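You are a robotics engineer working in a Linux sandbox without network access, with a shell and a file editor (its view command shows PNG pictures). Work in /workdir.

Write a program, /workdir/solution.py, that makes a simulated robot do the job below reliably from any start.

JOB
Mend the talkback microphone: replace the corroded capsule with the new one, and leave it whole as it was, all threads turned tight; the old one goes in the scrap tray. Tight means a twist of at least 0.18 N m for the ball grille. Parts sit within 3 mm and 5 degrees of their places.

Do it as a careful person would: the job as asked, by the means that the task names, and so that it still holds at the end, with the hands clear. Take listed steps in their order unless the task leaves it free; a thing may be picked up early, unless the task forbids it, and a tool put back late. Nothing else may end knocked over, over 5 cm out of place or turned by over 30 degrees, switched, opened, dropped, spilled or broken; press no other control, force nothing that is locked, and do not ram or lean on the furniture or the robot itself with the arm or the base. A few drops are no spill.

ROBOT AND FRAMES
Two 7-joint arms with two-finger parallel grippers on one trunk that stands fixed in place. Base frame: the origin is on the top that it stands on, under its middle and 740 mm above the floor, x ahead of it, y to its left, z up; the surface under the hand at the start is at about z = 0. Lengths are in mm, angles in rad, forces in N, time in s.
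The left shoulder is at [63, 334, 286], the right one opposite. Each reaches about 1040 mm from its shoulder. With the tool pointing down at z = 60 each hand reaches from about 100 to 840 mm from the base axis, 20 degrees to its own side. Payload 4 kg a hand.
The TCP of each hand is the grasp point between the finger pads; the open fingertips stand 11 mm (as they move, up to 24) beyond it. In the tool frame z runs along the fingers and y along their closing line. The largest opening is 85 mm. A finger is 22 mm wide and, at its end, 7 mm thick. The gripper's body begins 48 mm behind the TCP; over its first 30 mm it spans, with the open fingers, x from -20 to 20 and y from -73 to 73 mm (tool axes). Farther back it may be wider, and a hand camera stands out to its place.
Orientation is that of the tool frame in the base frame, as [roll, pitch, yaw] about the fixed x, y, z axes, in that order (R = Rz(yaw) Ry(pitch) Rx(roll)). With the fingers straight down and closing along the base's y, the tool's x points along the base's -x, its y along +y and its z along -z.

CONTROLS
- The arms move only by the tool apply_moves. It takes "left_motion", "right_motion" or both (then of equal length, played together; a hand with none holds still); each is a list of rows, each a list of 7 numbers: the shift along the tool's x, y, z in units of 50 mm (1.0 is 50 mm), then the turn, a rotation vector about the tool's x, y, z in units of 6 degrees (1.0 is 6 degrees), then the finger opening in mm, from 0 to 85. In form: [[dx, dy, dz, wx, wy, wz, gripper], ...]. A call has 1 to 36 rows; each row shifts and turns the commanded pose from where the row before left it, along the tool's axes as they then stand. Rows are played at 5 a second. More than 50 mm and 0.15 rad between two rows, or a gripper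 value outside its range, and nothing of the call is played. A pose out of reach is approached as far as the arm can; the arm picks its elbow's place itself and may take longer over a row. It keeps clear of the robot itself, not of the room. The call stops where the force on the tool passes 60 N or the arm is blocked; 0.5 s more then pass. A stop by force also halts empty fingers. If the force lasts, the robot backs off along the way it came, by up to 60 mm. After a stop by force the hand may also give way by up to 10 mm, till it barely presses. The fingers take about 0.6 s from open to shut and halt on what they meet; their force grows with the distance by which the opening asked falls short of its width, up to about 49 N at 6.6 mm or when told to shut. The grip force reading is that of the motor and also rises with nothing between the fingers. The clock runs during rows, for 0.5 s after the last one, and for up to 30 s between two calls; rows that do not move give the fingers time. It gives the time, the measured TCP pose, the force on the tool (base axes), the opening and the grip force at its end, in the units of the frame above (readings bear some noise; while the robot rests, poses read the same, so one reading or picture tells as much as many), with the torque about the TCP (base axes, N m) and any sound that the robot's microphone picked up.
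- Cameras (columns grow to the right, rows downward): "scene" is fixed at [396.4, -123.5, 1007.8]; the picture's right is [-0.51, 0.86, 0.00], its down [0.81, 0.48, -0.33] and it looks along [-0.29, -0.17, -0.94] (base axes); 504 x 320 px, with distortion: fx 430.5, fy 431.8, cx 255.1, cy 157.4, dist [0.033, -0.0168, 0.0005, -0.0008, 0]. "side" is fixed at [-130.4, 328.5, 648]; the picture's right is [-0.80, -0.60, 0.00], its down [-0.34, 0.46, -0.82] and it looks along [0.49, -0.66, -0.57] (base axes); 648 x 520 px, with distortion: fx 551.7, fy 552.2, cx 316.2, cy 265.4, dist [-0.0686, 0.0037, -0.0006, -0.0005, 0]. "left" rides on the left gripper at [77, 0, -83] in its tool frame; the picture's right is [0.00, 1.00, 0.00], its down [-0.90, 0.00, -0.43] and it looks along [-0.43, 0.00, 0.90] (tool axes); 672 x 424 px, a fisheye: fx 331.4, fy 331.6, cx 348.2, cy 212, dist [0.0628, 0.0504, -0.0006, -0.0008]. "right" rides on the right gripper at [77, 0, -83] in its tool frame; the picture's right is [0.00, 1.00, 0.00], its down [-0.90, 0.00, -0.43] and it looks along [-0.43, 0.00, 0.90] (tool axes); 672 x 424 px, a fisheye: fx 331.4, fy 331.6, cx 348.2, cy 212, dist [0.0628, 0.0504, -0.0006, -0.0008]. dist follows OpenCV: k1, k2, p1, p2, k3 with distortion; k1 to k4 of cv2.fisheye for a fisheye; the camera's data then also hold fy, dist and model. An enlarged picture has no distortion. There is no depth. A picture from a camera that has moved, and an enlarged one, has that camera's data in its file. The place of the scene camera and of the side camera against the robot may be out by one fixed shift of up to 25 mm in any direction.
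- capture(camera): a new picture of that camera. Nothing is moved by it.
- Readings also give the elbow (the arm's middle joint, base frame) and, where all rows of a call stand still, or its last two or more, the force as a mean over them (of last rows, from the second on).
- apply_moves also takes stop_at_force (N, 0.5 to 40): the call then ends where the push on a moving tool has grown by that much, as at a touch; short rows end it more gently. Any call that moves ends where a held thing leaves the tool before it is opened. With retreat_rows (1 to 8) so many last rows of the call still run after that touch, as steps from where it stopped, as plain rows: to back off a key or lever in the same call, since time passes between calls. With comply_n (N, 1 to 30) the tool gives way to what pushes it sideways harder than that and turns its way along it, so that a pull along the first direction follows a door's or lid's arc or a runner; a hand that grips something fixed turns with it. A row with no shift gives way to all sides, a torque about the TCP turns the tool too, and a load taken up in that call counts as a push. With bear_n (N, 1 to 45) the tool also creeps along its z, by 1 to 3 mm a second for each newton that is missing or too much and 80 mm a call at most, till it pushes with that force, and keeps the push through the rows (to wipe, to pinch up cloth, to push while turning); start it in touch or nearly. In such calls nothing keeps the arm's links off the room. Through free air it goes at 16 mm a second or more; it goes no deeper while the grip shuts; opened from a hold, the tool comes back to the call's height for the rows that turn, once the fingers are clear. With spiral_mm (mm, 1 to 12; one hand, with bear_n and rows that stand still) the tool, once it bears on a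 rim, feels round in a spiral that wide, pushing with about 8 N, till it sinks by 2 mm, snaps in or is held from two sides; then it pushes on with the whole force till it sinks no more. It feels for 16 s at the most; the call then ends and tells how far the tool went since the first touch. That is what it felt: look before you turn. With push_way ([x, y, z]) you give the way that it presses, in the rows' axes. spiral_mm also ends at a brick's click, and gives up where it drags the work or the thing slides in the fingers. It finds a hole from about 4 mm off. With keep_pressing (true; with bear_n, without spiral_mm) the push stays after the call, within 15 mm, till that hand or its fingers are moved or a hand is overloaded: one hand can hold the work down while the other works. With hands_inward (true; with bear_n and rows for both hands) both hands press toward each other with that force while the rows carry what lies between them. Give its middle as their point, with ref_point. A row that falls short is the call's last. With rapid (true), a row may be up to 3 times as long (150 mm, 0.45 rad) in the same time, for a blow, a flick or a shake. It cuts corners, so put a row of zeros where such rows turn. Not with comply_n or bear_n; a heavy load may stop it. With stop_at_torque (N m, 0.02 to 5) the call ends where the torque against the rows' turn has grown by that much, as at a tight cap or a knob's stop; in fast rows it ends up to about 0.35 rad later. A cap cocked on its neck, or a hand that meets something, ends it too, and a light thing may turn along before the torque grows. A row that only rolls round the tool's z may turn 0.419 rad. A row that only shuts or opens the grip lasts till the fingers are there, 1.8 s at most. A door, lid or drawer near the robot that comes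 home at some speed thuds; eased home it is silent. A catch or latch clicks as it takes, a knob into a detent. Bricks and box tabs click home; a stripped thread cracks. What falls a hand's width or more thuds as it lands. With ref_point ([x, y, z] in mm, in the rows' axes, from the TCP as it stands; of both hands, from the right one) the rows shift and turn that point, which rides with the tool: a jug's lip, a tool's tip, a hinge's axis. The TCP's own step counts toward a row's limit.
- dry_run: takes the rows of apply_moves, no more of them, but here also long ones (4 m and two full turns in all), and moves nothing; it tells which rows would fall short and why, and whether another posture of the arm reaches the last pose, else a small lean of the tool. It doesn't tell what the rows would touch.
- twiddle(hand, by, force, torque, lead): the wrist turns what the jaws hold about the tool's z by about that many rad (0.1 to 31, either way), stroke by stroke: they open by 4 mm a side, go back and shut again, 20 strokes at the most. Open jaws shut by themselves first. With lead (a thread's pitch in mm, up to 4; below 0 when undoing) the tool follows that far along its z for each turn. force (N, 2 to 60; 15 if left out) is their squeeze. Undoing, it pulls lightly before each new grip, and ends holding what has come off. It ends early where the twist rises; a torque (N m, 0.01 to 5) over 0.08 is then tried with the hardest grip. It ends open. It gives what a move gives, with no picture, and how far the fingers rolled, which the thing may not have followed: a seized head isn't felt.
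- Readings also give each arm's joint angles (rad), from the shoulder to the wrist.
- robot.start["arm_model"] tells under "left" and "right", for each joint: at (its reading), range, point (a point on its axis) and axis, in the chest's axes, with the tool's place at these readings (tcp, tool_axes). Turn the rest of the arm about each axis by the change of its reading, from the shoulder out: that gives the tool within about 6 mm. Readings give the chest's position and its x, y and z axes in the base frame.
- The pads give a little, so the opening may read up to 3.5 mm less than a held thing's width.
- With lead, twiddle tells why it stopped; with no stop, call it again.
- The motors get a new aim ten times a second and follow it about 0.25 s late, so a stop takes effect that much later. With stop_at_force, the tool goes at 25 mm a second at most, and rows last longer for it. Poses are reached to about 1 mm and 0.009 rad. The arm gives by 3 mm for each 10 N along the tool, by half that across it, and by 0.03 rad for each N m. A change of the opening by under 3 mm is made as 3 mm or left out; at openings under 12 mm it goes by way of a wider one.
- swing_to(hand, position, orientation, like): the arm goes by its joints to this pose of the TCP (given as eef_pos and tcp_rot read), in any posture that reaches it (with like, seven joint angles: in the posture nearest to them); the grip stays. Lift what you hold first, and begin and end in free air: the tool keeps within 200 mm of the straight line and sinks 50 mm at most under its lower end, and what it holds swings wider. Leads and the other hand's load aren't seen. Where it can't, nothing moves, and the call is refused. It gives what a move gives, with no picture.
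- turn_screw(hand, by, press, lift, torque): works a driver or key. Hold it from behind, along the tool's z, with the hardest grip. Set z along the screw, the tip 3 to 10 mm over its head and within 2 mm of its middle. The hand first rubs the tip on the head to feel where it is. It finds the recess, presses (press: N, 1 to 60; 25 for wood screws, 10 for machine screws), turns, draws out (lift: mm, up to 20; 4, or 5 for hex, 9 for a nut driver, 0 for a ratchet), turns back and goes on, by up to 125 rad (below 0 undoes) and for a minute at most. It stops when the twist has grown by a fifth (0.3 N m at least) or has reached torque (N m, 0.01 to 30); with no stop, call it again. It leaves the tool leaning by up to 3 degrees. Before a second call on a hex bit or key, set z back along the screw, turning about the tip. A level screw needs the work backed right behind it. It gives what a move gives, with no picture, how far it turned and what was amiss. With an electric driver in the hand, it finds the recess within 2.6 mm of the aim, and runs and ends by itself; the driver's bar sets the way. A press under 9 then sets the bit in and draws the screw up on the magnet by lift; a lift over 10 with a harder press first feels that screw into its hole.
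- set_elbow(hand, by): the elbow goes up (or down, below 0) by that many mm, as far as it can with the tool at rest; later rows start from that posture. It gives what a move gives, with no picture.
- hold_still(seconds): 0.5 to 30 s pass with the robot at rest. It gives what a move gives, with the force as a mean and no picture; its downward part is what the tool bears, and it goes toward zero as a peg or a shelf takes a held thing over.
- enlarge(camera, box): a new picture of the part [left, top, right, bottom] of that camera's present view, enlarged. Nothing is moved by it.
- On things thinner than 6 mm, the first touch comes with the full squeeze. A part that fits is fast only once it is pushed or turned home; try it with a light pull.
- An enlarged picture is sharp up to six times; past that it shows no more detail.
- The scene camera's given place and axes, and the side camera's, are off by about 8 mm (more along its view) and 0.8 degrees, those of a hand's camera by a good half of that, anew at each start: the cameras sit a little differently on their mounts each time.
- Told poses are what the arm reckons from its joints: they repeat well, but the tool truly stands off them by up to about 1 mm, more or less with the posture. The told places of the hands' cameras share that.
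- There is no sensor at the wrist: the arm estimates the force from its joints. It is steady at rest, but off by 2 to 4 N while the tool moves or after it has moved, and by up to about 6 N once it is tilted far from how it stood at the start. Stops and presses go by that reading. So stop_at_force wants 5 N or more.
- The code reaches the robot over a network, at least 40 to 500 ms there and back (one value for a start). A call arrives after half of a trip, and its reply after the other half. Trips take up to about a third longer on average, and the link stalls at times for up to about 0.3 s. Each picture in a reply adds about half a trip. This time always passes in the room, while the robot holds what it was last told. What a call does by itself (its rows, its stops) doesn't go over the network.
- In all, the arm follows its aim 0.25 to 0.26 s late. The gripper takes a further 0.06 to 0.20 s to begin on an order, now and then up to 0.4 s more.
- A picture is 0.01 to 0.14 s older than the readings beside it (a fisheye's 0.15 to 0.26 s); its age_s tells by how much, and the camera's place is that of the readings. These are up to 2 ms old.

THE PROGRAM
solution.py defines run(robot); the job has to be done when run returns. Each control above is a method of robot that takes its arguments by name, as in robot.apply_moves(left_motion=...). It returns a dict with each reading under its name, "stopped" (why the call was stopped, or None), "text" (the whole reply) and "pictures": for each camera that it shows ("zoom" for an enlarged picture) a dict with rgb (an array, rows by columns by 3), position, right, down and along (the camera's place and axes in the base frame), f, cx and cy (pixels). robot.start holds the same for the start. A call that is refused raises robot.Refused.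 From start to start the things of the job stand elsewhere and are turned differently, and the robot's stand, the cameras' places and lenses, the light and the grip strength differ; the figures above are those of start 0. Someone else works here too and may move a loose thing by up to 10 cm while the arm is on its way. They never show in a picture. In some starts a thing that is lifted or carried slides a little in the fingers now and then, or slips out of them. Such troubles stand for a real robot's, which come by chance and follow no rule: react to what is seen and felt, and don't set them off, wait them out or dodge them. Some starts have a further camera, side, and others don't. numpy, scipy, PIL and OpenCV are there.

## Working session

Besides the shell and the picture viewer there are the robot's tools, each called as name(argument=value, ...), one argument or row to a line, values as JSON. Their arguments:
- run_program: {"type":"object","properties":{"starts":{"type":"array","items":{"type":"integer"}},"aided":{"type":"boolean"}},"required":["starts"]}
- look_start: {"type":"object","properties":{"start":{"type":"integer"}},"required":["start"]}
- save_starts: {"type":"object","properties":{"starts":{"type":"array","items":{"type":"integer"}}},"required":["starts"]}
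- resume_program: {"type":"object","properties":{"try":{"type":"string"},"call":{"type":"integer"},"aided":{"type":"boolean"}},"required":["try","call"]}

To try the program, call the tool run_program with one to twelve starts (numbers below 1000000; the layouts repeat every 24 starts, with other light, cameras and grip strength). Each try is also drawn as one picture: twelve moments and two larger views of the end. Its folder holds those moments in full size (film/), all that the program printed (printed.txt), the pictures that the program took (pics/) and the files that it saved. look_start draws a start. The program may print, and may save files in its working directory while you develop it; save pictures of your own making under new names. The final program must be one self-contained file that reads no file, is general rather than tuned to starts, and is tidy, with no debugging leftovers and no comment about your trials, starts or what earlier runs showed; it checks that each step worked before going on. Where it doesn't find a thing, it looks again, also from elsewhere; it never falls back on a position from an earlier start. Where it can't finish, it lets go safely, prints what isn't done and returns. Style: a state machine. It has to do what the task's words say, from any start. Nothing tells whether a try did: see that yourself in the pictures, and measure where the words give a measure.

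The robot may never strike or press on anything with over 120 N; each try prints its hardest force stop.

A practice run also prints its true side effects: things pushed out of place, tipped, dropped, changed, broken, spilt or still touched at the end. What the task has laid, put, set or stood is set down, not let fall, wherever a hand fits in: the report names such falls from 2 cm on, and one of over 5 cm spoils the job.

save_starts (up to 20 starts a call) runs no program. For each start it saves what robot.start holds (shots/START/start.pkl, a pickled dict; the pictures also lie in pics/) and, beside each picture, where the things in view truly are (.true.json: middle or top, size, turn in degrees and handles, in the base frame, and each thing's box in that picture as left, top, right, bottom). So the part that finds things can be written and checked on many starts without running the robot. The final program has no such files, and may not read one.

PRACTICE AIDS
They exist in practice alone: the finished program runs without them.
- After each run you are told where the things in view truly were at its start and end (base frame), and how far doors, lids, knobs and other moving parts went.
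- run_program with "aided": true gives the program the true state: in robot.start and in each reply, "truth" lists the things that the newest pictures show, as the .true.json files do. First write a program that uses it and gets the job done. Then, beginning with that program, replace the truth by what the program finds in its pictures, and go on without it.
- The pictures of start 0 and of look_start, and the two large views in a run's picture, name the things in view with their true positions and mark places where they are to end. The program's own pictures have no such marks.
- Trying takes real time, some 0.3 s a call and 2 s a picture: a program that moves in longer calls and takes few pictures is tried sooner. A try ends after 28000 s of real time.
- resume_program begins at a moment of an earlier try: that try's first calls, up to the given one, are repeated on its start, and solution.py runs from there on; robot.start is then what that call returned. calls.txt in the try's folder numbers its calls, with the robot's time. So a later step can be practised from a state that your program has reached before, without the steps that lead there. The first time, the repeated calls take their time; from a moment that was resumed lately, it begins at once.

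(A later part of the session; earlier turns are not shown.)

```bash
cd /workdir; cat src/30_arm.py
```

```text
# ---------------------------------------------------------------- one arm

@dataclass
class Approach:
    """A way to a pose: the posture to swing to, from which the tool goes straight."""
    score: float
    arm: "Arm"
    index: int
    posture: np.ndarray
    start: np.ndarray
    pos: np.ndarray
    rot: np.ndarray


@dataclass
class Hold:
    """A part in the fingers: its middle and axis in the tool frame, and how it was picked up."""
    part: Part
    middle: np.ndarray
    axis: np.ndarray
    level: np.ndarray


class Arm:
    """One arm: its readings, its camera, its straight moves and its planned swings."""

    def __init__(self, robot, name, readings):
        self.robot, self.name, self.readings = robot, name, readings
        self.kin = Kinematics(robot.start["arm_model"][name], np.array(readings["chest position"]))
        self.side = np.sign(self.kin.shoulder[1])
        self.lens = robot.start["pictures"][name]
        self.lens_pose = self.pos, self.rot
        self.mount, self.lean = np.zeros(6), np.zeros(3)
        self.opening = min(self.width, OPEN)
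        self.hold = self.other = None
        self.parked = self.calibrated = False
        self.sounds = ""
        self.rng = np.random.default_rng(0)

    def read(self, key):
        return np.array(self.readings[f"{self.name}_{key}"], float)

    @property
    def pos(self):
        return self.read("eef_pos")

    @property
    def rot(self):
        return Rotation.from_euler("xyz", self.read("tcp_rot")).as_matrix()

    @property
    def posture(self):
        return self.read("joint angles")

    @property
    def wrist(self):
        """The roll of the hand about its own axis, from the middle of its range."""
        return self.posture[6] * np.sign(self.kin.axes[6, 2])

    @property
    def width(self):
        return float(self.read("gripper_width"))

    def call(self, control, **arguments):
        reply = getattr(self.robot, control)(**arguments)
        self.readings.update(reply)
        self.sounds += str(reply.get("heard", ""))
        require(self.hold is None or self.holding(), f"the {self.name} hand has lost its load")
        return reply

    def holding(self):
        return self.hold is not None and self.width > self.hold.part.WIDTH / 2

    # The camera.

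    def look(self):
        self.call("hold_still", seconds=0.5)
        return View(self.call("capture", camera=self.name)["pictures"][self.name], self.mount)

    def zoom(self, point, size):
        """An enlarged view of so many mm round a point."""
        self.call("hold_still", seconds=0.5)
        lens, (pos, rot) = View(self.lens, self.mount), self.lens_pose
        seen = pos + rot @ (self.rot.T @ (point - self.pos))
        half = max(28, size / 2 * self.lens["f"] / np.linalg.norm(seen - lens.eye))
        middle, limit = np.array(lens.project(seen)), self.lens["rgb"].shape[1::-1]
        box = np.clip([middle - half, middle + half], 0, limit).astype(int)
        if np.diff(box, axis=0).min() < 20:
            return self.look()
        reply = self.call("enlarge", camera=self.name, box=box.ravel().tolist())
        return View(reply["pictures"]["zoom"], self.mount)

    # Straight moves.

    def play(self, rows, **guards):
        """Play rows of shifts (mm) and turns (rad); give the reason if they were stopped."""
        rows = [[*map(float, row), self.opening] for row in rows / np.repeat([ROW_SHIFT, ROW_TURN], 3)]
        for first in range(0, len(rows), 36):
            motion = {f"{self.name}_motion": rows[first:first + 36]}
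            stopped = self.call("apply_moves", **motion, **guards)["stopped"]
            if stopped:
                return stopped
        return None

    def line(self, shift, twist=np.zeros(3), step=30.0):
        """The rows for a shift in base axes and a turn in tool axes."""
        count = max(1, math.ceil(np.linalg.norm(shift) / step), math.ceil(np.linalg.norm(twist) / 0.12))
        axes = self.rot @ Rotation.from_rotvec(np.outer(range(count), twist / count)).as_matrix()
        return np.column_stack([shift @ axes, np.tile(twist, (count, 1))]) / count

    def glide(self, pos, rot=None, step=30.0, **guards):
        twist = Rotation.from_matrix(np.eye(3) if rot is None else self.rot.T @ rot).as_rotvec()
        stopped = self.play(self.line(pos - self.pos, twist, step), **guards)
        require(not stopped, f"the {self.name} arm was stopped: {stopped}")

    def creep(self, pos, rot=None):
        """Go slowly into a tight place, and stop at anything in the way."""
        self.glide(pos, rot, step=5, stop_at_force=12)

    def settle(self, pos, rot=None):
        """Make up for what a move fell short by."""
        for _ in range(3):
            self.glide(pos, rot)
            if np.linalg.norm(pos - self.pos) < 0.35:
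                break

    def lift(self, by, step=20.0):
        self.glide(self.pos + by * UP, step=step)

    def roll(self, wrist):
        count = max(1, math.ceil(abs(wrist - self.wrist) / 0.3))
        self.play(np.tile([0, 0, 0, 0, 0, (wrist - self.wrist) / count], (count, 1)))

    def screw(self, angle):
        """Turn about the tool's axis, following the thread; give the twist against the turn."""
        count = math.ceil(abs(angle) / 0.3)
        self.play(np.tile([0, 0, THREAD_PITCH / math.tau, 0, 0, 1], (count, 1)) * angle / count)
        return self.read("torque")[2] * np.sign(angle)

    def touch_down(self, reach):
        """Sink slowly until something is felt; tell whether it was."""
        return bool(self.play(self.line(-reach * UP, step=1.2), stop_at_force=6))

    def nudge(self, up):
        """Ask for a small step up or down; give the upward force on the hand after it."""
        self.play(np.vstack([self.line(up * UP, step=1.0), np.zeros((2, 6))]))
        return self.read("mean force")[2]

    def grip(self, opening):
        self.opening = opening
        self.play(np.zeros((2, 6)))
        return self.width

    def take(self, part, middle, axis):
        """Note that the fingers now carry this part; they centre it between them."""
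        middle, axis = (middle - self.pos) @ self.rot * [1, 0, 1], unit(axis @ self.rot * [1, 0, 1])
        self.hold, part.middle, part.lost = Hold(part, middle, axis, self.rot), None, False

    def release(self):
        hold, self.hold = self.hold, None
        hold.part.middle, hold.part.axis = self.pos + self.rot @ hold.middle, self.rot @ hold.axis
        self.grip(hold.part.OPENING)

    # Planned swings.

    def hand(self, opening=None):
        balls = hand_balls(self.width if opening is None else opening)
        if self.hold is None:
            return balls
        return np.concatenate([balls, self.hold.part.balls(self.hold.middle, self.hold.axis)])

    def body(self):
        """This arm as an obstacle for the other one."""
        middles, radii = self.kin.balls(self.posture[None], self.hand())
        return beads(middles[0, radii > 7], radii[radii > 7])

    def gaps(self, postures, hand, obstacles):
        """How far each posture stays from the obstacles, the trunk and the arm itself."""
        middles, radii = self.kin.balls(postures, hand)
        points = self.kin.forward(postures)[0]
        own = [self.kin.column, rod(points[:, 1:2], points[:, 3:4], 50)]
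        fixed = [*obstacles, *TRUNK, self.other.kin.column, bench_top]
        return np.minimum(clearance(middles, radii, fixed), clearance(middles[:, 9:], radii[9:], own))

    def approaches(self, start, pos, rot, obstacles, hand, cost=0.0):
        """Rank the ways of going straight from the starts to the poses, the best first."""
        start, pos = np.broadcast_arrays(start, pos + np.zeros((len(rot), 3)))
        stations = [pos + (start - pos) * share for share in (0, 0.15, 0.4, 0.7, 1)]
        room = np.min([clearance(place_balls(hand, p, rot), hand[:, 3], [*obstacles, *TRUNK])
                       for p in stations], axis=0)
        cost = cost + 12 / (2 + np.clip(room, 0, 30))
        roomy = np.flatnonzero(room > 0)
        roomy = roomy[np.argsort(cost[roomy])[:400]]
        index, q, swivel = self.kin.postures(pos[roomy], rot[roomy])
        index = roomy[index]
        score = cost[index] + 0.5 * swivel ** 2 + 0.15 * np.abs(q - self.posture).sum(1)
        best = np.argsort(score + 0.3 / self.kin.slack(q))[:1500]
        index, q, score = index[best], q[best], score[best]
        slack, gap = np.full(len(q), 0.5), np.full(len(q), 40.0)
        for station in stations[::2] if len(q) else []:
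            q, reached = self.kin.follow(q, station[index], rot[index])
            slack = np.minimum(slack, self.kin.slack(q) * reached)
            gap = np.minimum(gap, self.gaps(q, hand[hand[:, 2] < -65], obstacles))
        good = np.flatnonzero((slack > 0.06) & (gap > 8))
        score = score[good] + 0.15 / slack[good] + 15 / gap[good]
        return [Approach(s, self, index[k], q[k], start[index[k]], pos[index[k]], rot[index[k]])
                for s, k in sorted(zip(score, good))[:60]]

    def travel(self, goal, obstacles):
        """Swing to a posture along a free path; tell whether it got there."""
        hand, obstacles = self.hand(), [*obstacles, self.other.body()]
        ends = np.array([self.posture, goal])
        end_gaps = self.gaps(ends, hand, obstacles)
        if end_gaps[1] < 0:
            return False

        def free(postures):
            away = np.abs(postures[:, None] - ends).max(-1)
            needed = np.minimum((end_gaps - 3 + 60 * away).min(1), 25)
            return self.gaps(postures, hand, obstacles) > needed

        path = find_path(*ends, free, self.kin.low + 0.05, self.kin.high - 0.05, self.rng) or []
        for a, b in zip(path, path[1:]):
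            stops = np.linspace(a, b, 1 + math.ceil(np.abs(a - b).max() / 1.2))[1:]
            for q, pos, rot in zip(stops, *self.kin.forward(stops)[2:]):
                angles = Rotation.from_matrix(rot).as_euler("xyz")
                try:
                    stopped = self.call("swing_to", hand=self.name, position=pos.tolist(),
                                        orientation=angles.tolist(), like=q.tolist())["stopped"]
                except self.robot.Refused:
                    return False
                self.parked = False
                require(not stopped, f"the {self.name} arm was stopped on its way: {stopped}")
        return bool(path)
```

```bash
cd /workdir; cat dev/aided_job.py
```

```text
# ---------------------------------------------------------------- aided job (development only)
X_AXIS, Y_AXIS = np.eye(3)[:2]
YAWS = np.radians(np.arange(-180, 180, 15))
GRIP_AT = 10.0   # from the face to the middle of the grip
np.set_printoptions(precision=2, suppress=True, linewidth=220)


def downward(yaws=YAWS):
    return turn(UP, yaws) @ DOWN


def leaning(angles, yaws=YAWS[::2]):
    table = [(a, d) for a in np.radians(angles) for d in (YAWS[::3] if a else [0])]
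    rot = np.concatenate([turn(heading(d), a) @ downward(yaws) for a, d in table])
    return rot, np.repeat(np.array(table)[:, 0], len(yaws))


def project(pic, P):
    v = np.array(P, float) - pic['position']; x, y, z = v @ pic['right'], v @ pic['down'], v @ pic['along']
    k = pic.get('dist')
    if pic.get('model') == 'fisheye':
        r = math.hypot(x, y) + 1e-9; th = math.atan2(r, z); td = th * (1 + k[0] * th**2 + k[1] * th**4 + k[2] * th**6 + k[3] * th**8); a, b = x / r * td, y / r * td
    else:
        a, b = x / z, y / z
    return np.array([pic['f'] * a + pic['cx'], pic.get('fy', pic['f']) * b + pic['cy']])


def side_grasps(face, axis, pitches, rolls, sides):
    level = np.column_stack([-axis, np.cross(UP, axis), -UP])
    table = [(p, r, s) for p in np.radians(pitches) for r in np.radians(rolls) for s in sides]
    rot = np.array([turn(axis, r) @ turn(level[:, 1], -p) @ level @ turn(UP, math.pi * s) for p, r, s in table])
    corners = np.array([(x, y, finger_reach(23)) for x in (-11, 11) for y in (-24, 24)])
    height = 1.5 - (corners @ rot[:, 2].T).min(0)
    middle = face + GRIP_AT * axis
    pos = middle + rot[:, :, 2] * ((height - middle[2]) / rot[:, 2, 2])[:, None]
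    return pos, rot, np.array(table)


class Job:
    def __init__(self, robot):
        self.robot = robot
        self.readings = dict(robot.start)
        self.arms = [Arm(robot, name, self.readings) for name in HANDS]
        self.arms[0].other, self.arms[1].other = self.arms[::-1]
        self.T = {}; self.plugs = {}
        self.note(robot.start)
        self.parked = set()
        self.top = 184; self.grille = None; self.capsule = None
        self.lens = {}
        for a in self.arms:
            p = robot.start['pictures'][a.name]
            self.lens[a.name] = (p, a.pos, a.rot)
        self.log = []

    def say(self, *a):
        print('%6.1f' % self.readings['time_s'], *a, flush=True)

    def show(self, arm, tag, r=None):
        extra = r and (r['stopped'], r.get('heard'))
        self.say(tag, arm.name, 'p', arm.pos, 'F', arm.read('ft_force'), 'w', arm.width, 'q', arm.posture, extra or '')

    def note(self, r):
        for t in r.get('truth') or []:
            if t['name'].endswith('plug'):
                self.plugs[(round(t['centre'][0] / 20), round(t['centre'][1] / 20))] = t
            else:
                old = self.T.get(t['name'])
                if old and 'centre' in t and np.abs(np.subtract(old['centre'], t['centre'])).max() > 0.9:
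                    if t['name'] not in ('',): self.say('   moved', t['name'], old['centre'], '->', t['centre'], t.get('yaw'), t.get('tilt'))
                self.T[t['name']] = t

    def snap(self, arm, tag, point=None, size=None):
        if point is None:
            r = arm.call('capture', camera=arm.name); p = r['pictures'].get(arm.name)
        else:
            p0, pos, rot = self.lens[arm.name]; M = arm.rot @ rot.T
            now = dict(p0, position=arm.pos + M @ (p0['position'] - pos), right=M @ p0['right'], down=M @ p0['down'], along=M @ p0['along'])
            uv = project(now, point); k = max(28, size / 2 * now['f'] / np.linalg.norm(point - now['position']))
            box = [int(b) for b in (max(0, uv[0] - k), max(0, uv[1] - k), min(672, uv[0] + k), min(424, uv[1] + k))]
            if box[2] - box[0] < 10 or box[3] - box[1] < 10: return
            r = arm.call('enlarge', camera=arm.name, box=box); p = r['pictures'].get('zoom')
        self.note(r)
        if p is not None:
            import pickle
            self.log.append(dict(tag=tag, hand=arm.name, pic=p, pos=arm.pos, rot=arm.rot, width=arm.width, truth=r.get('truth'), all=dict(self.T), time=self.readings['time_s']))
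            pickle.dump(self.log, open('views.pkl', 'wb'))

    def now(self, name):
        for t in self.readings.get('truth') or []:
            if t['name'] == name: return t['centre'], t['yaw'], t['tilt']

    def check(self, arm, name, tag):
        self.snap(arm, tag)
        t = self.T[name]; self.say('IN HAND', name, tag, arm.rot.T @ (np.array(t['centre']) - arm.pos), t['yaw'], t['tilt'], 'w', arm.width, self.readings.pop('heard', ''))
        if arm.width < 15:
            arm.call('hold_still', seconds=3); arm.grip(85); arm.lift(330 - arm.pos[2]); self.snap(arm, 'lost wide'); self.note(self.robot.capture(camera='scene'))
            self.snap(arm, 'lost', self.at(name), 130); self.say('LOST', self.T[name]); raise Trouble('lost')

    def at(self, name):
        return np.array(self.T[name]['centre'])

    @property
    def mic(self):
        return at_height(self.at('talkback microphone'), 0)

    def obstacles(self, top=True, capsule=True, grille=True, tray=True):
        T = self.T; L = T['microphone leaflet']; yaw = math.radians(L['yaw'] + 90)
        out = [leaflet_and_beyond(at_height(L['centre'], 0) - 75 * heading(yaw), yaw),
               pillar(self.mic, 62, 13), pillar(self.mic, 21, 128), pillar(self.mic, 15, 136)]
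        if top and self.top > 136: out.append(pillar(self.mic, 28 if self.top > 170 else 13, self.top))
        if tray and 'scrap tray' in T: out.append(block(self.at('scrap tray'), math.radians(T['scrap tray']['yaw']), (136, 106, 27)))
        if 'capsule board' in T: out.append(block(self.at('capsule board'), math.radians(T['capsule board']['yaw']), (116, 96, 16)))
        for t in self.plugs.values():
            out.append(block(np.array(t['centre']), math.radians(t['yaw']), (81, 20, 16)))
            out.append(block(np.array(t['centre']) + [0, np.sign(t['centre'][1] - self.mic[1]) * 110, 0], 0, (20, 200, 8)))
        if capsule and self.capsule is not None: out.append(pillar(self.capsule, 22, 25))
        if grille and self.grille is not None: out.append(pillar(self.grille, 30, 58))
        return out

    def park(self, arm):
        if arm.name in self.parked: return
        side = np.sign(arm.kin.shoulder[1])
        goal = np.array([130, 680 * side, 430.])
        for way in arm.approaches(goal, goal, downward(), self.obstacles(), arm.hand())[:5]:
            if arm.travel(way.posture, self.obstacles()):
                self.parked.add(arm.name); self.show(arm, 'parked'); return
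        raise Trouble('cannot park')

    def rank(self, arms, start, pos, rot, obstacles, opening=None, cost=0.0, floor=0.0):
        ways = []
        for arm in arms:
            saved = dict(self.readings)
            if arm.other.name not in self.parked:
                self.readings[f'{arm.other.name}_joint angles'] = [0, 0, 0, 0, 0, 0, 0]
            ways += arm.approaches(start, pos, rot, obstacles, arm.hand(opening), cost + 1.5 * (arm.name in self.parked), floor)
            self.readings.update(saved)
        return sorted(ways, key=lambda w: w.score)

    def go(self, ways, tag):
        for way in ways[:6]:
            self.park(way.arm.other)
            self.parked.discard(way.arm.name)
            if way.arm.travel(way.posture, self.obstacles()):
                self.show(way.arm, f'{tag} score {way.score:.2f} index {way.index}')
                return way
            self.say('travel failed', tag)
        raise Trouble(f'no way: {tag}')

    def run(self):
        for arm in self.arms:
            if arm.pos[2] < 350: arm.lift(350 - arm.pos[2], 40)
        rough = [lambda p: p[..., 2] - 200, lambda p: np.maximum(280 - p[..., 0], p[..., 2] - 300), lambda p: np.maximum(610 - p[..., 0], p[..., 2] - 600)]
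        for arm in sorted(self.arms, key=lambda a: -abs(a.pos[1])):
            side = np.sign(arm.kin.shoulder[1]); goal = np.array([210, 200 * side, 430.])
            ways = arm.approaches(goal, goal, DOWN[None], rough, arm.hand())
            ok = any(arm.travel(w.posture, rough) for w in ways[:4])
            self.show(arm, f'survey {ok}')
        for arm in self.arms: self.snap(arm, 'survey')
        self.note(self.robot.capture(camera='scene'))
        self.capsule = self.at('new capsule')
        # calibration views and grille off
        way = self.go(self.rank(self.arms, self.mic + 270 * UP, self.mic + 163 * UP, downward(), self.obstacles(top=False), 85), 'over mic')
        arm = way.arm
        self.calibrate(arm)
        arm.glide(self.mic + 215 * UP); self.snap(arm, 'grille near', self.mic + 150 * UP, 100)
        self.show(arm, 'down', arm.glide(self.mic + 163 * UP, step=8, stop_at_force=10))
        self.snap(arm, 'grille between', self.mic + 158 * UP, 90)
        for i in range(7):
            arm.roll(2.6); arm.grip(0)
            if i == 0:
                t0 = arm.read('torque')[2]; arm.play([[0, 0, 1 / 50, 0, 0, 0]] * 4); f = arm.read('ft_force')
                self.say('break', f, np.array([arm.screw(-0.1) + t0 for k in range(8)]), self.now('ball grille'), self.now('talkback microphone')); arm.play([[0, 0, -1 / 50, 0, 0, 0]] * 4)
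            arm.screw(-4.4 if i == 0 else -5.2)
            z = arm.pos[2]; arm.play([[0, 0, -1 / 50, 0, 0, 0]] * 5); self.say('undo', arm.pos, arm.width, arm.read('ft_force'), self.now('ball grille'), self.now('talkback microphone'))
            if arm.pos[2] - z > 2.5: break
            arm.play([[0, 0, 1 / 50, 0, 0, 0]] * 5); arm.grip(66)
        self.show(arm, 'lift', arm.lift(55, 8)); self.say('weigh', arm.weigh())
        self.top = 162
        self.check(arm, 'ball grille', 'grille held')
        self.say(self.T['ball grille'], self.T['talkback microphone'])
        arm.load = np.array([[0, 0, 5, 30.]])
        grid = np.array([(x, y, 0.) for x in range(120, 340, 20) for y in range(-600, 620, 20)])
        room = np.min([o(grid + UP) for o in self.obstacles() + TRUNK + [a.kin.column for a in self.arms]], 0)
        cost = 100 / np.clip(room, 1, 70) + np.linalg.norm(grid - self.mic, axis=1) / 300 + 3 * (np.linalg.norm(grid - self.capsule, axis=1) < 220)
        best = np.argsort(cost)[:40]
        rot = np.tile(downward(YAWS[::3]), (40, 1, 1)); pos = np.repeat(grid[best], 8, 0) + 36 * UP
        way = self.go(self.rank([arm], pos + 90 * UP, pos, rot, self.obstacles(), None, np.repeat(cost[best], 8), -5), 'grille spot')
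        self.check(arm, 'ball grille', 'grille held 2')
        arm.glide(way.pos + 10 * UP, step=20, stop_at_force=15); self.say('touch', arm.touch_down(18)); self.show(arm, 'set')
        arm.grip(85); arm.load = NO_LOAD; arm.lift(110, 30)
        self.snap(arm, 'grille parked', at_height(way.pos, 30), 130); self.say(self.T['ball grille'])
        self.grille = self.at('ball grille')
        # old capsule
        way = self.go(self.rank([arm], self.mic + 250 * UP, self.mic + 163 * UP, downward(), self.obstacles(top=False), 50), 'over old')
        self.snap(arm, 'old', self.mic + 140 * UP, 80); self.snap(arm, 'old wide')
        old = [n for n in self.T if 'capsule' in n and n not in ('new capsule', 'capsule board')][0]; self.say(self.T[old])
        arm.opening = 50
        arm.glide(self.mic + 195 * UP); self.show(arm, 'down', arm.glide(self.mic + 163 * UP, step=8, stop_at_force=10))
        self.say('grip', arm.grip(0)); f0 = arm.weigh(); peak = 0
        for i in range(14):
            r = arm.play([[0, 0, -1 / 50, 0, 0, 0], [0] * 6, [0] * 6]); f = arm.read('mean force') - f0
            peak = max(peak, -f[2])
            if r.get('heard'): break
        self.say('PULL peak', peak, r.get('heard'))
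        if not r.get('heard'):
            self.snap(arm, 'stuck'); self.say(self.T['talkback microphone'], self.T[old])
            arm.glide(self.mic + 163 * UP, step=1); arm.grip(50); arm.lift(60); return
        arm.lift(40, 10); self.top = 136; arm.lift(50); self.snap(arm, 'socket', self.mic + 136 * UP, 70)
        arm.load = np.array([[0, 0, 12, 13.], [0, 0, 25, 9]])
        self.snap(arm, 'old held', arm.pos - 12 * UP, 70); self.say(self.T[old], self.T['talkback microphone'])
        tray = at_height(self.at('scrap tray'), 4 + 34)
        rot, lean = leaning((0, 12, 24)); pos = tray - 34 * UP - 28 * rot[:, :, 2] + 6 * UP
        way = self.go(self.rank([arm], pos + 130 * UP, pos, rot, self.obstacles(tray=False), 45, 6 * lean, floor=-5), 'over tray')
        self.check(arm, old, 'tray'); tray = at_height(self.at('scrap tray'), 4 + 34) - tray + way.pos
        arm.glide(tray + 10 * UP, step=20, stop_at_force=15); self.say('touch', arm.touch_down(18)); self.show(arm, 'set')
        arm.grip(45); arm.load = NO_LOAD; arm.lift(150, 30); arm.grip(85)
        self.snap(arm, 'in tray'); self.say(self.T[old])
        # new capsule
        for attempt in range(4):
            self.capsule = self.at('new capsule')
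            way = self.go(self.rank(self.arms, at_height(self.capsule, 260), at_height(self.capsule, 260), downward(), self.obstacles(), 85), 'look at new')
            self.snap(way.arm, 'new wide'); self.snap(way.arm, 'new', self.at('new capsule'), 90)
            t = self.T['new capsule']; axis = heading(math.radians(t['yaw'])); self.capsule = self.at('new capsule')
            face = at_height(self.capsule, 11.5) - 16.5 * axis
            ways = self.direct(self.arms, face, axis)
            direct = bool(ways) and ways[0].score < 7
            self.say('direct', [round(w.score, 1) for w in ways[:3]])
            if not direct:
                pos, rot, table = side_grasps(face, axis, range(-40, 41, 10), (-10, 0, 10), (0, 1))
                ways = self.rank(self.arms, pos - 70 * rot[:, :, 2], pos, rot, self.obstacles(capsule=False), 40, table[:, 0] ** 2 + 4 * abs(table[:, 1]))
            way = self.go(ways, 'over new'); arm = way.arm
            arm.grip(40)
            self.snap(arm, 'new near', self.capsule, 90)
            if np.linalg.norm(self.at('new capsule') - self.capsule) > 2: arm.lift(60); continue
            self.show(arm, 'down', arm.glide(way.pos, way.rot, step=5, stop_at_force=10))
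            self.snap(arm, 'new between', self.capsule, 70)
            self.note(self.robot.capture(camera=arm.name))
            if np.linalg.norm(self.at('new capsule') - self.capsule) > 2: arm.glide(way.start + 40 * UP); self.snap(arm, 'moved'); continue
            self.say('grip', arm.grip(0)); self.show(arm, 'gripped')
            held_face, held_axis = arm.rot.T @ (face - arm.pos), arm.rot.T @ axis
            self.capsule = None
            arm.glide(way.start + 20 * UP, step=15)
            arm.load = np.array([[*(held_face + k * held_axis), r] for k, r in ((7, 13), (19, 13), (28, 8))])
            self.snap(arm, 'new held', arm.pos + arm.rot @ (held_face + 8 * held_axis), 60); self.say(self.T['new capsule'], held_face, held_axis)
            if direct: break
            room = np.min([o(grid + UP) for o in self.obstacles() + TRUNK + [a.kin.column for a in self.arms]], 0)
            cost = 200 / np.clip(room, 1, 90) + np.linalg.norm(grid - face, axis=1) / 300
            best = np.argsort(cost)[:60]
            base = Rotation.align_vectors([X_AXIS, UP], [held_axis, way.rot.T @ UP], [1e3, 1])[0].as_matrix()
            yaws = np.tile(YAWS[::2], 60); rot = turn(UP, yaws) @ base
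            spots = np.repeat(grid[best], 12, 0) + 11.5 * UP
            pos = spots - rot @ (held_face + 16.5 * held_axis)
            ways = self.rank([arm], pos + 70 * UP, pos, rot, self.obstacles(), 40, np.repeat(cost[best], 12), -3)
            seen = set(); good = []
            for w in ways:
                if w.index in seen: continue
                seen.add(w.index); a = heading(yaws[w.index]); load, arm.load = arm.load, NO_LOAD
                d = self.direct([arm], spots[w.index] - 16.5 * a, a); arm.load = load
                if d and d[0].score < 5: good.append(w); break
            way = self.go(good, 'relay')
            arm.glide(way.pos + 8 * UP, step=20, stop_at_force=15); self.say('touch', arm.touch_down(14)); self.show(arm, 'set')
            arm.grip(40); arm.load = NO_LOAD; arm.lift(70); arm.grip(85)
            self.snap(arm, 'relaid'); self.say(self.T['new capsule'])
        way = self.go(self.inserts(arm, held_face, held_axis), 'over socket')
        self.check(arm, 'new capsule', 'insert wide')
        self.snap(arm, 'insert face', arm.pos + arm.rot @ (held_face + 8 * held_axis), 60)
        self.snap(arm, 'insert socket', self.mic + 136 * UP, 70)
        self.say(self.T['new capsule'], self.T['talkback microphone'])
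        err = at_height(self.mic - self.at('new capsule'), 0); self.say('err', err)
        drop = self.T['new capsule']['foot_top_z'][0] - 136
        arm.glide(arm.pos + err - (drop - 5) * UP, step=5)
        self.snap(arm, 'insert near', self.mic + 150 * UP, 70); self.say(self.T['new capsule'])
        z = arm.pos[2]; self.say('touch', arm.touch_down(16, 7, 1.0)); self.show(arm, f'inserted {z - arm.pos[2]:.1f}')
        self.snap(arm, 'inserted', self.mic + 150 * UP, 70); self.say(self.T['new capsule'])
        arm.grip(45); arm.load = NO_LOAD; self.top = 164
        arm.glide(arm.pos - 60 * arm.rot[:, 2] + 10 * UP, step=10)
        self.snap(arm, 'released', self.mic + 150 * UP, 70); self.say(self.T['new capsule'])
        arm.lift(50); arm.grip(85)
        way = self.go(self.rank(self.arms, self.mic + 250 * UP, self.mic + 163 * UP, downward(), self.obstacles(top=False), 50), 'over seat'); arm = way.arm
        self.snap(arm, 'seat', self.mic + 140 * UP, 80)
        arm.grip(0); arm.glide(self.mic + 196 * UP); self.say('touch', arm.touch_down(16, 6, 1.0)); self.show(arm, 'on top'); f0 = arm.weigh()
        for i in range(30):
            r = arm.play([[0, 0, 1 / 50, 0, 0, 0], [0] * 6, [0] * 6]); f = arm.read('mean force')
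            if r.get('heard') or f[2] > 50: break
        self.say('PRESS', f, arm.pos[2], r.get('heard')); arm.lift(70); arm.grip(85); self.snap(arm, 'seated', self.mic + 140 * UP, 80); self.say(self.T['new capsule'])
        # grille back
        for attempt in range(3):
            spot = self.grille = at_height(self.at('ball grille'), 0)
            way = self.go(self.rank(self.arms, spot + 150 * UP, spot + 35 * UP, downward(), self.obstacles(grille=False), 85), 'over grille'); arm = way.arm
            self.snap(arm, 'grille again', spot + 30 * UP, 130); self.snap(arm, 'grille wide')
            if np.linalg.norm(at_height(self.at('ball grille'), 0) - spot) > 2: continue
            for z in (60, 30):
                arm.glide(way.pos + z * UP); self.say('sink', z, self.now('ball grille'))
            self.show(arm, 'down', arm.glide(way.pos, step=8, stop_at_force=10)); self.snap(arm, 'grille low')
            if np.linalg.norm(at_height(self.at('ball grille'), 0) - spot) < 2 and self.now('ball grille'): break
            arm.lift(200); self.snap(arm, 'moved')
        self.say('grip', arm.grip(0))
        self.grille = None; arm.lift(90); arm.load = np.array([[0, 0, 5, 30.]]); self.check(arm, 'ball grille', 'grille held 3')
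        way = self.go(self.rank([arm], self.mic + 225 * UP, self.mic + 166 * UP, downward(), self.obstacles(top=False)[:2]), 'grille over mic')
        self.check(arm, 'ball grille', 'closing'); self.snap(arm, 'closing zoom', arm.pos - 20 * UP, 90); self.say(self.T['ball grille'], self.T['talkback microphone'])
        arm.roll(-2.6); arm.glide(self.mic + 174 * UP, step=5, stop_at_force=10); self.say('touch', arm.touch_down(14, 6, 1.0)); self.show(arm, 'on thread')
        turned = 0; seen = []; tight = False
        for i in range(7):
            if i: arm.grip(66); arm.roll(-2.6); arm.grip(0)
            arm.play([[0, 0, 1 / 50, 0, 0, 0]] * (3 if i else 1))
            left = 2.6 - arm.posture[6] * np.sign(arm.kin.axes[6, 2]); line = []
            while left > 0.1 and not tight:
                step = min(left, 1.0 if turned < 15 else 0.26); t = arm.screw(step); left -= step; turned += step; line.append(t)
                if len(seen) > 3 and t - np.median(seen) > 0.22:
                    probe = np.array([arm.screw(0.05) for k in range(4)]) - np.median(seen); left -= 0.2; turned += 0.2
                    self.say('probe', turned, t - np.median(seen), probe, self.now('ball grille'), self.now('talkback microphone')); tight = probe.mean() > 0.33
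                else: seen.append(t)
            self.say('do', turned, np.array(line), arm.read('ft_force'), self.now('ball grille'), self.now('talkback microphone'), self.readings.pop('heard', ''))
            arm.play([[0, 0, -1 / 50, 0, 0, 0]] * 3)
            if tight: break
        arm.load = NO_LOAD; arm.grip(85); arm.lift(100); self.top = 184
        self.snap(arm, 'closed'); self.say(self.T['ball grille'], self.T['talkback microphone'])
        self.park(arm)

    def calibrate(self, arm):
        arm.roll(-2.2)
        self.snap(arm, 'cal', self.mic + 60 * UP, 190)
        for a, z in ((1, 330), (2, 250)):
            arm.roll((0, -2.2, 0.0)[a] if False else (2.2, 0.0, 0.0)[a - 1]); arm.glide(self.mic + z * UP)
            self.show(arm, 'cal'); self.snap(arm, 'cal', self.mic + 60 * UP, 190)
        self.show(arm, 'cal end'); self.snap(arm, 'cal wide')

    def inserts(self, arm, face, axis):
        base = Rotation.align_vectors([-UP, Y_AXIS], [axis, Y_AXIS], [1e3, 1])[0].as_matrix()
        rot = turn(UP, YAWS) @ base
        pos = self.mic + 164 * UP - rot @ face
        load, arm.load = arm.load, NO_LOAD
        ways = self.rank([arm], pos + 45 * UP, pos, rot, self.obstacles(top=False)[:3] + self.obstacles(top=False)[4:], 45)
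        arm.load = load
        return ways

    def direct(self, arms, face, axis):
        pos, rot, table = side_grasps(face, axis, (0, 10, 20, 30), (-8, 0, 8), (0,))
        ways = []
        for arm in arms:
            extra = np.zeros(len(pos))
            for k in range(1, len(pos), 3):
                found = self.inserts(arm, rot[k].T @ (face - pos[k]), rot[k].T @ axis)
                extra[k - 1:k + 2] = 0.3 * found[0].score if found else 100
            ways += self.rank([arm], pos - 70 * rot[:, :, 2], pos, rot, self.obstacles(capsule=False), 40, extra + 4 * abs(table[:, 1]) + (table[:, 0] - 0.3) ** 2)
        return sorted(ways, key=lambda w: w.score)


def run(robot):
    try:
        Job(robot).run()
    except Trouble as e:
        print('TROUBLE', e)
```

```bash
cd /workdir; cat dev/mock.py dev/data.py dev/mk_aided.sh dev/t_cal.py dev/t_cand.py dev/t_cap.py dev/t_face.py dev/t_survey.py; ls shots/5 shots/5/pics; cat shots/5/pics/000_scene.true.json | head -c 3000
```

```text
"""Kinematic stand-in for the robot, to exercise the planning offline."""
import pickle,json,glob,sys,time,numpy as np,math
from scipy.spatial.transform import Rotation
def load_truth(s):
    T={};P={}
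    for k in (s,s+24,s-24):
        for f in glob.glob(f'/workdir/shots/{k}/pics/*.true.json'):
            for t in json.load(open(f))['things']:
                if t['name'].endswith('plug'): P[tuple(t['centre'])]=t
                else: T.setdefault(t['name'],t)
    g=T['ball grille']['centre']
    T.setdefault('talkback microphone',dict(name='talkback microphone',centre=[g[0],g[1],68],yaw=0,tilt=0))
    T.setdefault('scrap tray',dict(name='scrap tray',centre=[g[0]-30,g[1]-195,13],yaw=-90))
    c=T['new capsule']['centre']
    if 'capsule board' not in T:
        b=np.array([g[0]-20,g[1]+200,7.])
        if abs(c[0]-b[0])<72 and abs(c[1]-b[1])<82: b[0]=c[0]+(80 if c[0]<b[0] else -80)
        T['capsule board']=dict(name='capsule board',centre=list(b),yaw=-90)
    T['corroded capsule']=dict(name='corroded capsule',centre=[g[0],g[1],145.5])
    return T,list(P.values())
class Mock:
    class Refused(Exception): pass
    def __init__(s,start,S):
        s.start=pickle.load(open(f'/workdir/shots/{start}/start.pkl','rb')); s.T,s.P=load_truth(start); s.start['truth']=list(s.T.values())+s.P
        s.K={h:S.Kinematics(s.start['arm_model'][h],np.array(s.start['chest position'])) for h in S.HANDS}
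        s.q={h:np.array(s.start[h+'_joint angles']) for h in S.HANDS}; s.w={h:85. for h in S.HANDS}; s.t=0; s.held={}; s.swings=0
    def fk(s,h):
        _,_,p,R=s.K[h].forward(s.q[h][None]); return p[0],R[0]
    def reply(s,**k):
        r=dict(time_s=s.t,stopped=None,text='',pictures={})
        for h in s.q:
            p,R=s.fk(h)
            if h in s.held:
                n,c,a=s.held[h]; t=dict(s.T[n]); t['centre']=(p+R@c).round(1).tolist(); a=R@a; t['yaw']=math.degrees(math.atan2(a[1],a[0])); t['tilt']=0; t['foot_top_z']=[t['centre'][2]-16.5,0]; s.T[n]=t
            r.update({h+'_eef_pos':p,h+'_tcp_rot':Rotation.from_matrix(R).as_euler('xyz'),h+'_joint angles':s.q[h],h+'_gripper_width':s.w[h],h+'_ft_force':[0,0,0],h+'_mean force':[0,0,0],h+'_torque':[0,0,0]})
        r['truth']=list(s.T.values())+s.P; r.update(k); return r
    def take(s,h):
        p,R=s.fk(h)
        for n,w in (('ball grille',52.4),('new capsule',22.8),('corroded capsule',22.8)):
            t=s.T[n]
            if np.linalg.norm(t['centre']-p)<24:
                y=math.radians(t.get('yaw',0)); s.held[h]=(n,R.T@(t['centre']-p),R.T@[math.cos(y),math.sin(y),0]); s.w[h]=w; return
        s.w[h]=0
    def apply_moves(s,left_motion=None,right_motion=None,**k):
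        h='left' if left_motion else 'right'; rows=left_motion or right_motion; p,R=s.fk(h); K=s.K[h]
        for r in rows:
            p=p+R@np.array(r[:3])*50; R=R@Rotation.from_rotvec(np.radians(6)*np.array(r[3:6])).as_matrix()
            q,ok=K.follow(s.q[h][None],p[None],R[None]); s.q[h]=q[0]; s.t+=.2
            if not ok[0] or K.slack(q)[0]<0: print('   MOCK: falls short',h,p,q[0]); break
        g=rows[-1][6]
        if g<15:
            if h not in s.held: s.take(h)
        else: s.reply(); s.held.pop(h,None); s.w[h]=g
        s.t+=.8; return s.reply(heard='pop')
    def swing_to(s,hand,position,orientation,like):
        s.t+=1.3+np.abs(like-s.q[hand]).max()/.33; s.swings+=1; s.q[hand]=np.array(like); return s.reply()
    def twiddle(s,hand,**k):
        s.t+=40; s.take(hand); return s.reply(stopped='x')
    def capture(s,camera): return s.reply()
    def enlarge(s,camera,box): return s.reply()
if __name__=='__main__':
    sys.path.insert(0,'/workdir'); import solution as S
    for a in sys.argv[1:]:
        t=time.time(); m=Mock(int(a),S); print('=====',a); S.run(m); print('END',a,'sim',round(m.t),'cpu',round(time.time()-t,1),'swings',m.swings)
import pickle,glob,sys,cv2,numpy as np
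sys.path.insert(0,'/workdir'); from mont import mont
np.set_printoptions(precision=2,suppress=True,linewidth=200)
def runs(pat='runs/01[47]*'):
    for f in sorted(glob.glob('/workdir/'+pat+'/views.pkl')):
        yield f.split('/')[-2], pickle.load(open(f,'rb'))
def tagged(tags,pat='runs/01[47]*'):
    for n,V in runs(pat):
        for i,v in enumerate(V):
            if v['tag'] in tags: yield f"{n.split('start')[1]}:{i}",v
def bgr(v): return np.ascontiguousarray(v['pic']['rgb'][...,::-1])
def lib(*parts):
    import types; m=types.ModuleType('S'); sys.modules['S']=m
    exec(compile(''.join(open(f).read() for p in parts for f in glob.glob(f'/workdir/src/{p}*')),'S','exec'),m.__dict__); return m
def draw(S,view,outline,p,col=(0,255,0),im=None):
    im=np.ascontiguousarray(view.picture['rgb'][...,::-1]) if im is None else im
    P=S.trace(view,outline,np.array(p,float)[None])[0][0]; u,w=view.project(P)
    for a,b in zip(u,w):
        if abs(a)<3000 and abs(b)<3000: cv2.circle(im,(int(a*16),int(b*16)),24,col,-1,cv2.LINE_AA,4)
    return im
cd /workdir; cat src/10_head.py src/20_kin.py src/30_arm.py dev/aided_job.py > solution.py
import sys; sys.path.insert(0,'/workdir/dev'); from data import *
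S=lib(10,20,40); Z=np.zeros(6); R=S.Rotation
def cal(g,view):
    eye=view.eye+g[:,4:7]@view.axes; M=(R.from_rotvec(g[:,7:10]).as_matrix()@view.axes).transpose(0,2,1)@view.axes
    parts=S.ring(g[:,[0,1,12]],S.UP,60.,eye[0],S.TEAL)+S.ball(g[:,[0,1,10]]+g[:,[2,3,3]]*[1,1,0],g[:,11:12],eye[0],S.MESH)
    return [((p-eye[:,None])@M+view.eye,n@M,t) for p,n,t in parts]
mounts={}; ims=[]
for n,V in runs():
    vs=[S.View(v['pic'],Z) for v in V if v['tag'] in('cal','grille near')]; m=np.array(V[2]['all']['talkback microphone']['centre'][:2])
    for sp in ((.001,1,3),(.001,.001,.001)):
        g=S.refine(vs,cal,np.array([*m,0,0,0,0,0,0,0,0,157,27.1,11.]),20.,np.array([10,10,.5,.5,4,4,4,.005,.005,.005,*sp]))
        print(n[4:],g[:2]-m,g[:2]+g[2:4]-m,g[4:7],np.degrees(g[7:10]),g[10:],S.agreement(vs,cal,g[None],.8))
    mounts[n]=(V[2]['hand'],g[4:10])
    for v in V:
        if v['tag'] in('socket','seated') and v['hand']==V[2]['hand']:
            w=S.View(v['pic'],g[4:10]); m=np.array(v['all']['talkback microphone']['centre'][:2]); z,r,t=(136,7,S.DARK) if v['tag']=='socket' else (162,9.7,S.GREY)
            o=lambda g,view:S.ring(np.c_[g[:,:2],z+0*g[:,0]],S.UP,g[:,2:,None],view.eye,t)
            p,s=S.fit([w],o,S.grid(S.around(m[0],6,1),S.around(m[1],6,1),[r]),1.); print('      ',v['tag'],p[:2]-m,p[2].round(3),s.round(2)); ims.append(draw(S,w,o,p))
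pickle.dump(mounts,open('/workdir/dev/mounts.pkl','wb'))
mont(ims,'v/a.png',7,270)
import sys,time; sys.path.insert(0,'/workdir/dev'); from data import *
S=lib(10,20,40,45); Z=np.zeros(6); ar=np.arange
def cap(g,view):
    mid=g[:,:3]; ax=np.c_[np.cos(g[:,3]),np.sin(g[:,3]),0*g[:,3]]
    face,sh,tip=mid-16.2*ax,mid+9.5*ax,mid+16.2*ax
    return S.barrel(face,sh,11.5,view.eye,S.GOLD,10)+S.barrel(sh,tip,6.9,view.eye,S.DARK,4)[:2]+S.barrel(sh,tip,6.4,view.eye,S.DARK,8)[3:]
for n,V in runs():
    for v in V:
        if v['tag'] not in('survey','cal wide','new wide'): continue
        c=np.array(V[2]['all']['new capsule']['centre'] if v['tag']=='survey' else v['all']['new capsule']['centre']); w=S.View(v['pic'],Z); out=[]
        if c[2]<0 or abs(w.eye[1]-c[1])>450: continue
        for tint in (S.GOLD,S.GOLD*.3+S.MESH*.4):
            o=S.blob_outline(13,tint); P=np.array(S.peaks([w],o,S.grid(ar(40,440,4),ar(-650,650,4)),7.,25)); d=np.linalg.norm(P-c[:2],axis=1)
            sc=np.array([S.agreement([w],cap,S.grid(S.around(p[0],9,3),S.around(p[1],9,3),[11.5],np.radians(ar(0,360,20))),2.5).max() for p in P]); k=d.argmin()
            out.append(f"rank {k:2d} d {d[k]:3.0f} -> rank {(sc>sc[k]).sum():2d} {sc[k]:.2f} / {np.delete(sc,k).max():.2f}")
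        print(n[9:],v['tag'],' | '.join(out))
import sys,time; sys.path.insert(0,'/workdir/dev'); from data import *
S=lib(10,20,40); Z=np.zeros(6); R=S.Rotation; mounts=pickle.load(open('/workdir/dev/mounts.pkl','rb')); ims=[]
def cap(g,view):
    mid=g[:,:3]; ax=np.c_[np.cos(g[:,3]),np.sin(g[:,3]),0*g[:,3]]
    face,sh,tip=mid-16.2*ax,mid+9.5*ax,mid+16.2*ax
    return S.barrel(face,sh,11.5,view.eye,S.GOLD,10)+S.barrel(sh,tip,6.9,view.eye,S.DARK,4)[:2]+S.barrel(sh,tip,6.4,view.eye,S.DARK,8)[3:]
for n,V in runs():
    hand,mount=mounts[n]
    for i,v in enumerate(V):
        if v['tag'] in('new','new near','new between'):
            w=S.View(v['pic'],mount if v['hand']==hand else Z); c=np.array(v['all']['new capsule']['centre'])
            if c[2]<0: continue
            t=time.time(); G=S.grid(S.around(c[0]+1,16,2),S.around(c[1]-1,16,2),[11.5],np.radians(np.arange(0,360,10)))
            p,s=S.fit([w],cap,G,2.,np.array([5,5,.01,.3])); a=S.agreement([w],cap,G,2.); f=np.cos(G[:,3]-p[3])<.5
            print(n[4:],v['tag'],v['hand']==hand,p[:3]-c,round(np.degrees(p[3])),s.round(2),a.max().round(2),a[f].max().round(2),round(time.time()-t,1)); ims.append(draw(S,w,cap,p)[130:-130,130:-130])
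mont(ims[::2],'v/a.png',8,230)
import sys; sys.path.insert(0,'/workdir/dev'); from data import *
S=lib(10,20,40); Z=np.zeros(6); R=S.Rotation; mounts=pickle.load(open('/workdir/dev/mounts.pkl','rb')); ims=[]
def o(g,view):
    n=S.unit(np.c_[g[:,3:5],1+0*g[:,0]])
    return S.ring(g[:,:3],n,9.5,view.eye,-S.GOLD)+S.ring(g[:,:3]-g[:,6:]*n,n,g[:,5:6,None],view.eye,-S.DARK)
for n,V in runs():
    hand,mount=mounts[n]
    for i,v in enumerate(V):
        if n.split('start')[1] not in('5','25'): continue
        w=S.View(v['pic'],mount if v['hand']==hand else Z); c=v['all']['new capsule']
        if v['tag'] in('insert face','insert near','inserted','released','seat','seated') and c['tilt']<5:
            top=np.array([*c['centre'][:2],c['foot_top_z'][1]])
            p,s=S.fit([w],o,S.grid(S.around(top[0],7,.5),S.around(top[1],7,.5),S.around(top[2],5,.5),[0],[0],[10.7],[.2]),.35,np.array([5,5,5,.1,.1,.2,.2]))
            print(n[4:],v['tag'],p[:3]-top,np.degrees(p[3:5]),p[5:],s.round(2)); u,vv=map(int,w.project(p[:3])); ims.append(draw(S,w,o,p)[max(0,vv-130):vv+130,u-130:u+130])
mont(ims,'v/a.png',6,310)
import sys,time; sys.path.insert(0,'/workdir/dev'); from data import *
S=lib(10,20,40,45); S.BASE_H=11; Z=np.zeros(6); ims=[]; ar=np.arange
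for n,V in runs():
    T=V[2]['all']; vs=[S.View(v['pic'],Z) for v in V[:2]]; tr=lambda k:np.array(T[k]['centre'][:2]); t=time.time()
    area=lambda step:(ar(80,480,step),ar(-650,650,step))
    r=[S.fit([w],S.base_outline,S.grid(*area(8)),6.,10,3) for w in vs]; print(n[4:],'mic',[(p-tr('talkback microphone'),s.round(2).item()) for p,s in r],end=' ')
    m=max(r,key=lambda x:x[1])[0]; w=min(vs,key=lambda w:abs(w.eye[1]-m[1])); im=draw(S,w,S.base_outline,m)
    r=[S.fit([w],S.tray_outline,S.grid(*area(12),np.radians(ar(0,180,15))),9.,np.array([10,10,.3])) for w in vs]; print('tray',[(np.r_[p[:2]-tr('scrap tray'),(np.degrees(p[2])-T['scrap tray']['yaw']+90)%180-90].round(),s.round(2).item()) for p,s in r])
    draw(S,w,S.tray_outline,max(r,key=lambda x:x[1])[0],im=im)
    r=[S.fit([w],S.leaflet_outline,S.grid(*area(12),np.radians(ar(-30,31,4))),9.,np.array([10,20,.1])) for w in vs]; print('     leaflet',[(np.r_[p[:2]-tr('microphone leaflet'),np.degrees(p[2])-T['microphone leaflet']['yaw']-90].round(),s.round(2).item()) for p,s in r],end=' ')
    draw(S,w,S.leaflet_outline,max(r,key=lambda x:x[1])[0],im=im)
    o=S.blob_outline(12,S.GOLD)
    for x in vs:
        P=np.array(S.peaks([x],o,S.grid(*area(4)),7.,6)); d=np.linalg.norm(P-tr('new capsule'),axis=1); print('cap',d.argmin(),d.min().round(),S.agreement([x],o,P,7.)[:3],end=' ')
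        if x is w:
            for p in P: draw(S,w,o,p,(255,0,0),im)
    print(round(time.time()-t,1))
    G=S.grid(*area(3)); C=w.sample(S.at_height(G,7).reshape(134,-1,3)); ch=np.dstack([C[...,0]-C[...,1],C[...,1]-C[...,2],C[...,1]])
    ref=np.nanmedian(ch[10:80].reshape(-1,3),0); d=ch-ref
    M=np.uint8(np.clip(np.nan_to_num(np.dstack([abs(d[...,1])/.22,abs(d[...,0])/.15,abs(d[...,2])/1.2]))>1,0,1)*255)
    ims.append(np.vstack([im[:330],cv2.resize(M,(672,207))]))
mont(ims[1:7],'v/a.png',3,640)
shots/5:
pics
start.pkl

shots/5/pics:
000_left.json
000_left.png
000_left.true.json
000_right.json
000_right.png
000_right.true.json
000_scene.json
000_scene.png
000_scene.true.json
000_side.json
000_side.png
000_side.true.json
{"time_s": 0.0, "things": [{"name": "new capsule", "centre": [320.0, 524.0, 12.0], "size": [23.0, 23.0, 33.0], "yaw": -112.0, "tilt": 90, "foot_top_z": [0.0, 23.0], "box": [170, 63, 184, 77]}, {"name": "ball grille", "centre": [255.0, 250.0, 156.0], "size": [53.0, 53.0, 56.0], "yaw": -90.0, "tilt": 0, "foot_top_z": [128.0, 184.0], "box": [254, 103, 281, 131]}, {"name": "scrap", "top": [233.0, 59.0, 4.0], "size": [124.0, 94.0], "yaw": -84.0}, {"name": "microphone leaflet", "centre": [419.0, 222.0, 143.0], "size": [420.0, 145.0, 287.0], "yaw": -93.0, "tilt": 0, "foot_top_z": [0.0, 287.0], "box": [217, -7, 435, 160]}, {"name": "blue patch plug", "centre": [380.0, -136.0, 7.0], "size": [14.0, 14.0, 75.0], "yaw": 2.0, "tilt": 90, "foot_top_z": [0.0, 14.0], "box": [427, 164, 459, 181]}, {"name": "scrap tray", "centre": [233.0, 59.0, 13.0], "size": [130.0, 100.0, 25.0], "yaw": -84.0, "tilt": 0, "foot_top_z": [0.0, 25.0], "box": [303, 158, 373, 220]}, {"name": "maple block", "centre": [660.0, -40.0, 135.0], "size": [100.0, 160.0, 30.0], "yaw": 90.0, "tilt": 0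, "foot_top_z": [120.0, 150.0], "box": [438, -7, 474, 39]}, {"name": "blue patch plug", "centre": [340.0, -136.0, 7.0], "size": [14.0, 14.0, 75.0], "yaw": 2.0, "tilt": 90, "foot_top_z": [0.0, 14.0], "box": [420, 179, 453, 196]}, {"name": "purple patch plug", "centre": [420.0, -136.0, 7.0], "size": [14.0, 14.0, 75.0], "yaw": 2.0, "tilt": 90, "foot_top_z": [0.0, 14.0], "box": [433, 149, 466, 166]}, {"name": "yellow patch plug", "centre": [300.0, -136.0, 7.0], "size": [14.0, 14.0, 75.0], "yaw": 2.0, "tilt": 90, "foot_top_z": [0.0, 14.0], "box": [414, 194, 447, 213]}, {"name": "purple patch plug", "centre": [460.0, -136.0, 7.0], "size": [14.0, 14.0, 75.0], "yaw": 2.0, "tilt": 90, "foot_top_z": [0.0, 14.0], "box": [439, 134, 471, 151]}, {"name": "yellow patch plug", "centre": [260.0, -136.0, 7.0], "size": [14.0, 14.0, 75.0], "yaw": 2.0, "tilt": 90, "foot_top_z": [0.0, 14.0], "box": [407, 210, 441, 228]}, {"name": "green patch plug", "centre": [340.0, 635.0, 7.0], "size": [14.0, 14.0, 75.0], "yaw": -178.0, "tilt": 90, "foot_top_z": [0.0, 14.0]}, {"name": "green patch plug", "centre": [380.0, 635.0, 7.0], "size": [14.0, 14.0, 75.0], "yaw": -178.0, "tilt": 90, "foot_top_z": [0.0, 14.0], "box": [139, 28, 165, 42]}, {"name": "red patch plug", "centre": [300.0, 635.0, 7.0], "size": [14.0, 14.0, 75.0], "yaw": -178.0, "tilt": 90, "foot_top_z": [0.0, 14.0]}, {"name": "capsule board", "centre": [236.0, 447.0, 7.0], "size": [110.0, 90.0, 14.0], "yaw": -90.0, "tilt": 0, "foot_top_z": [0.0, 14.0], "box": [167, 88, 217, 139]}]}
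```

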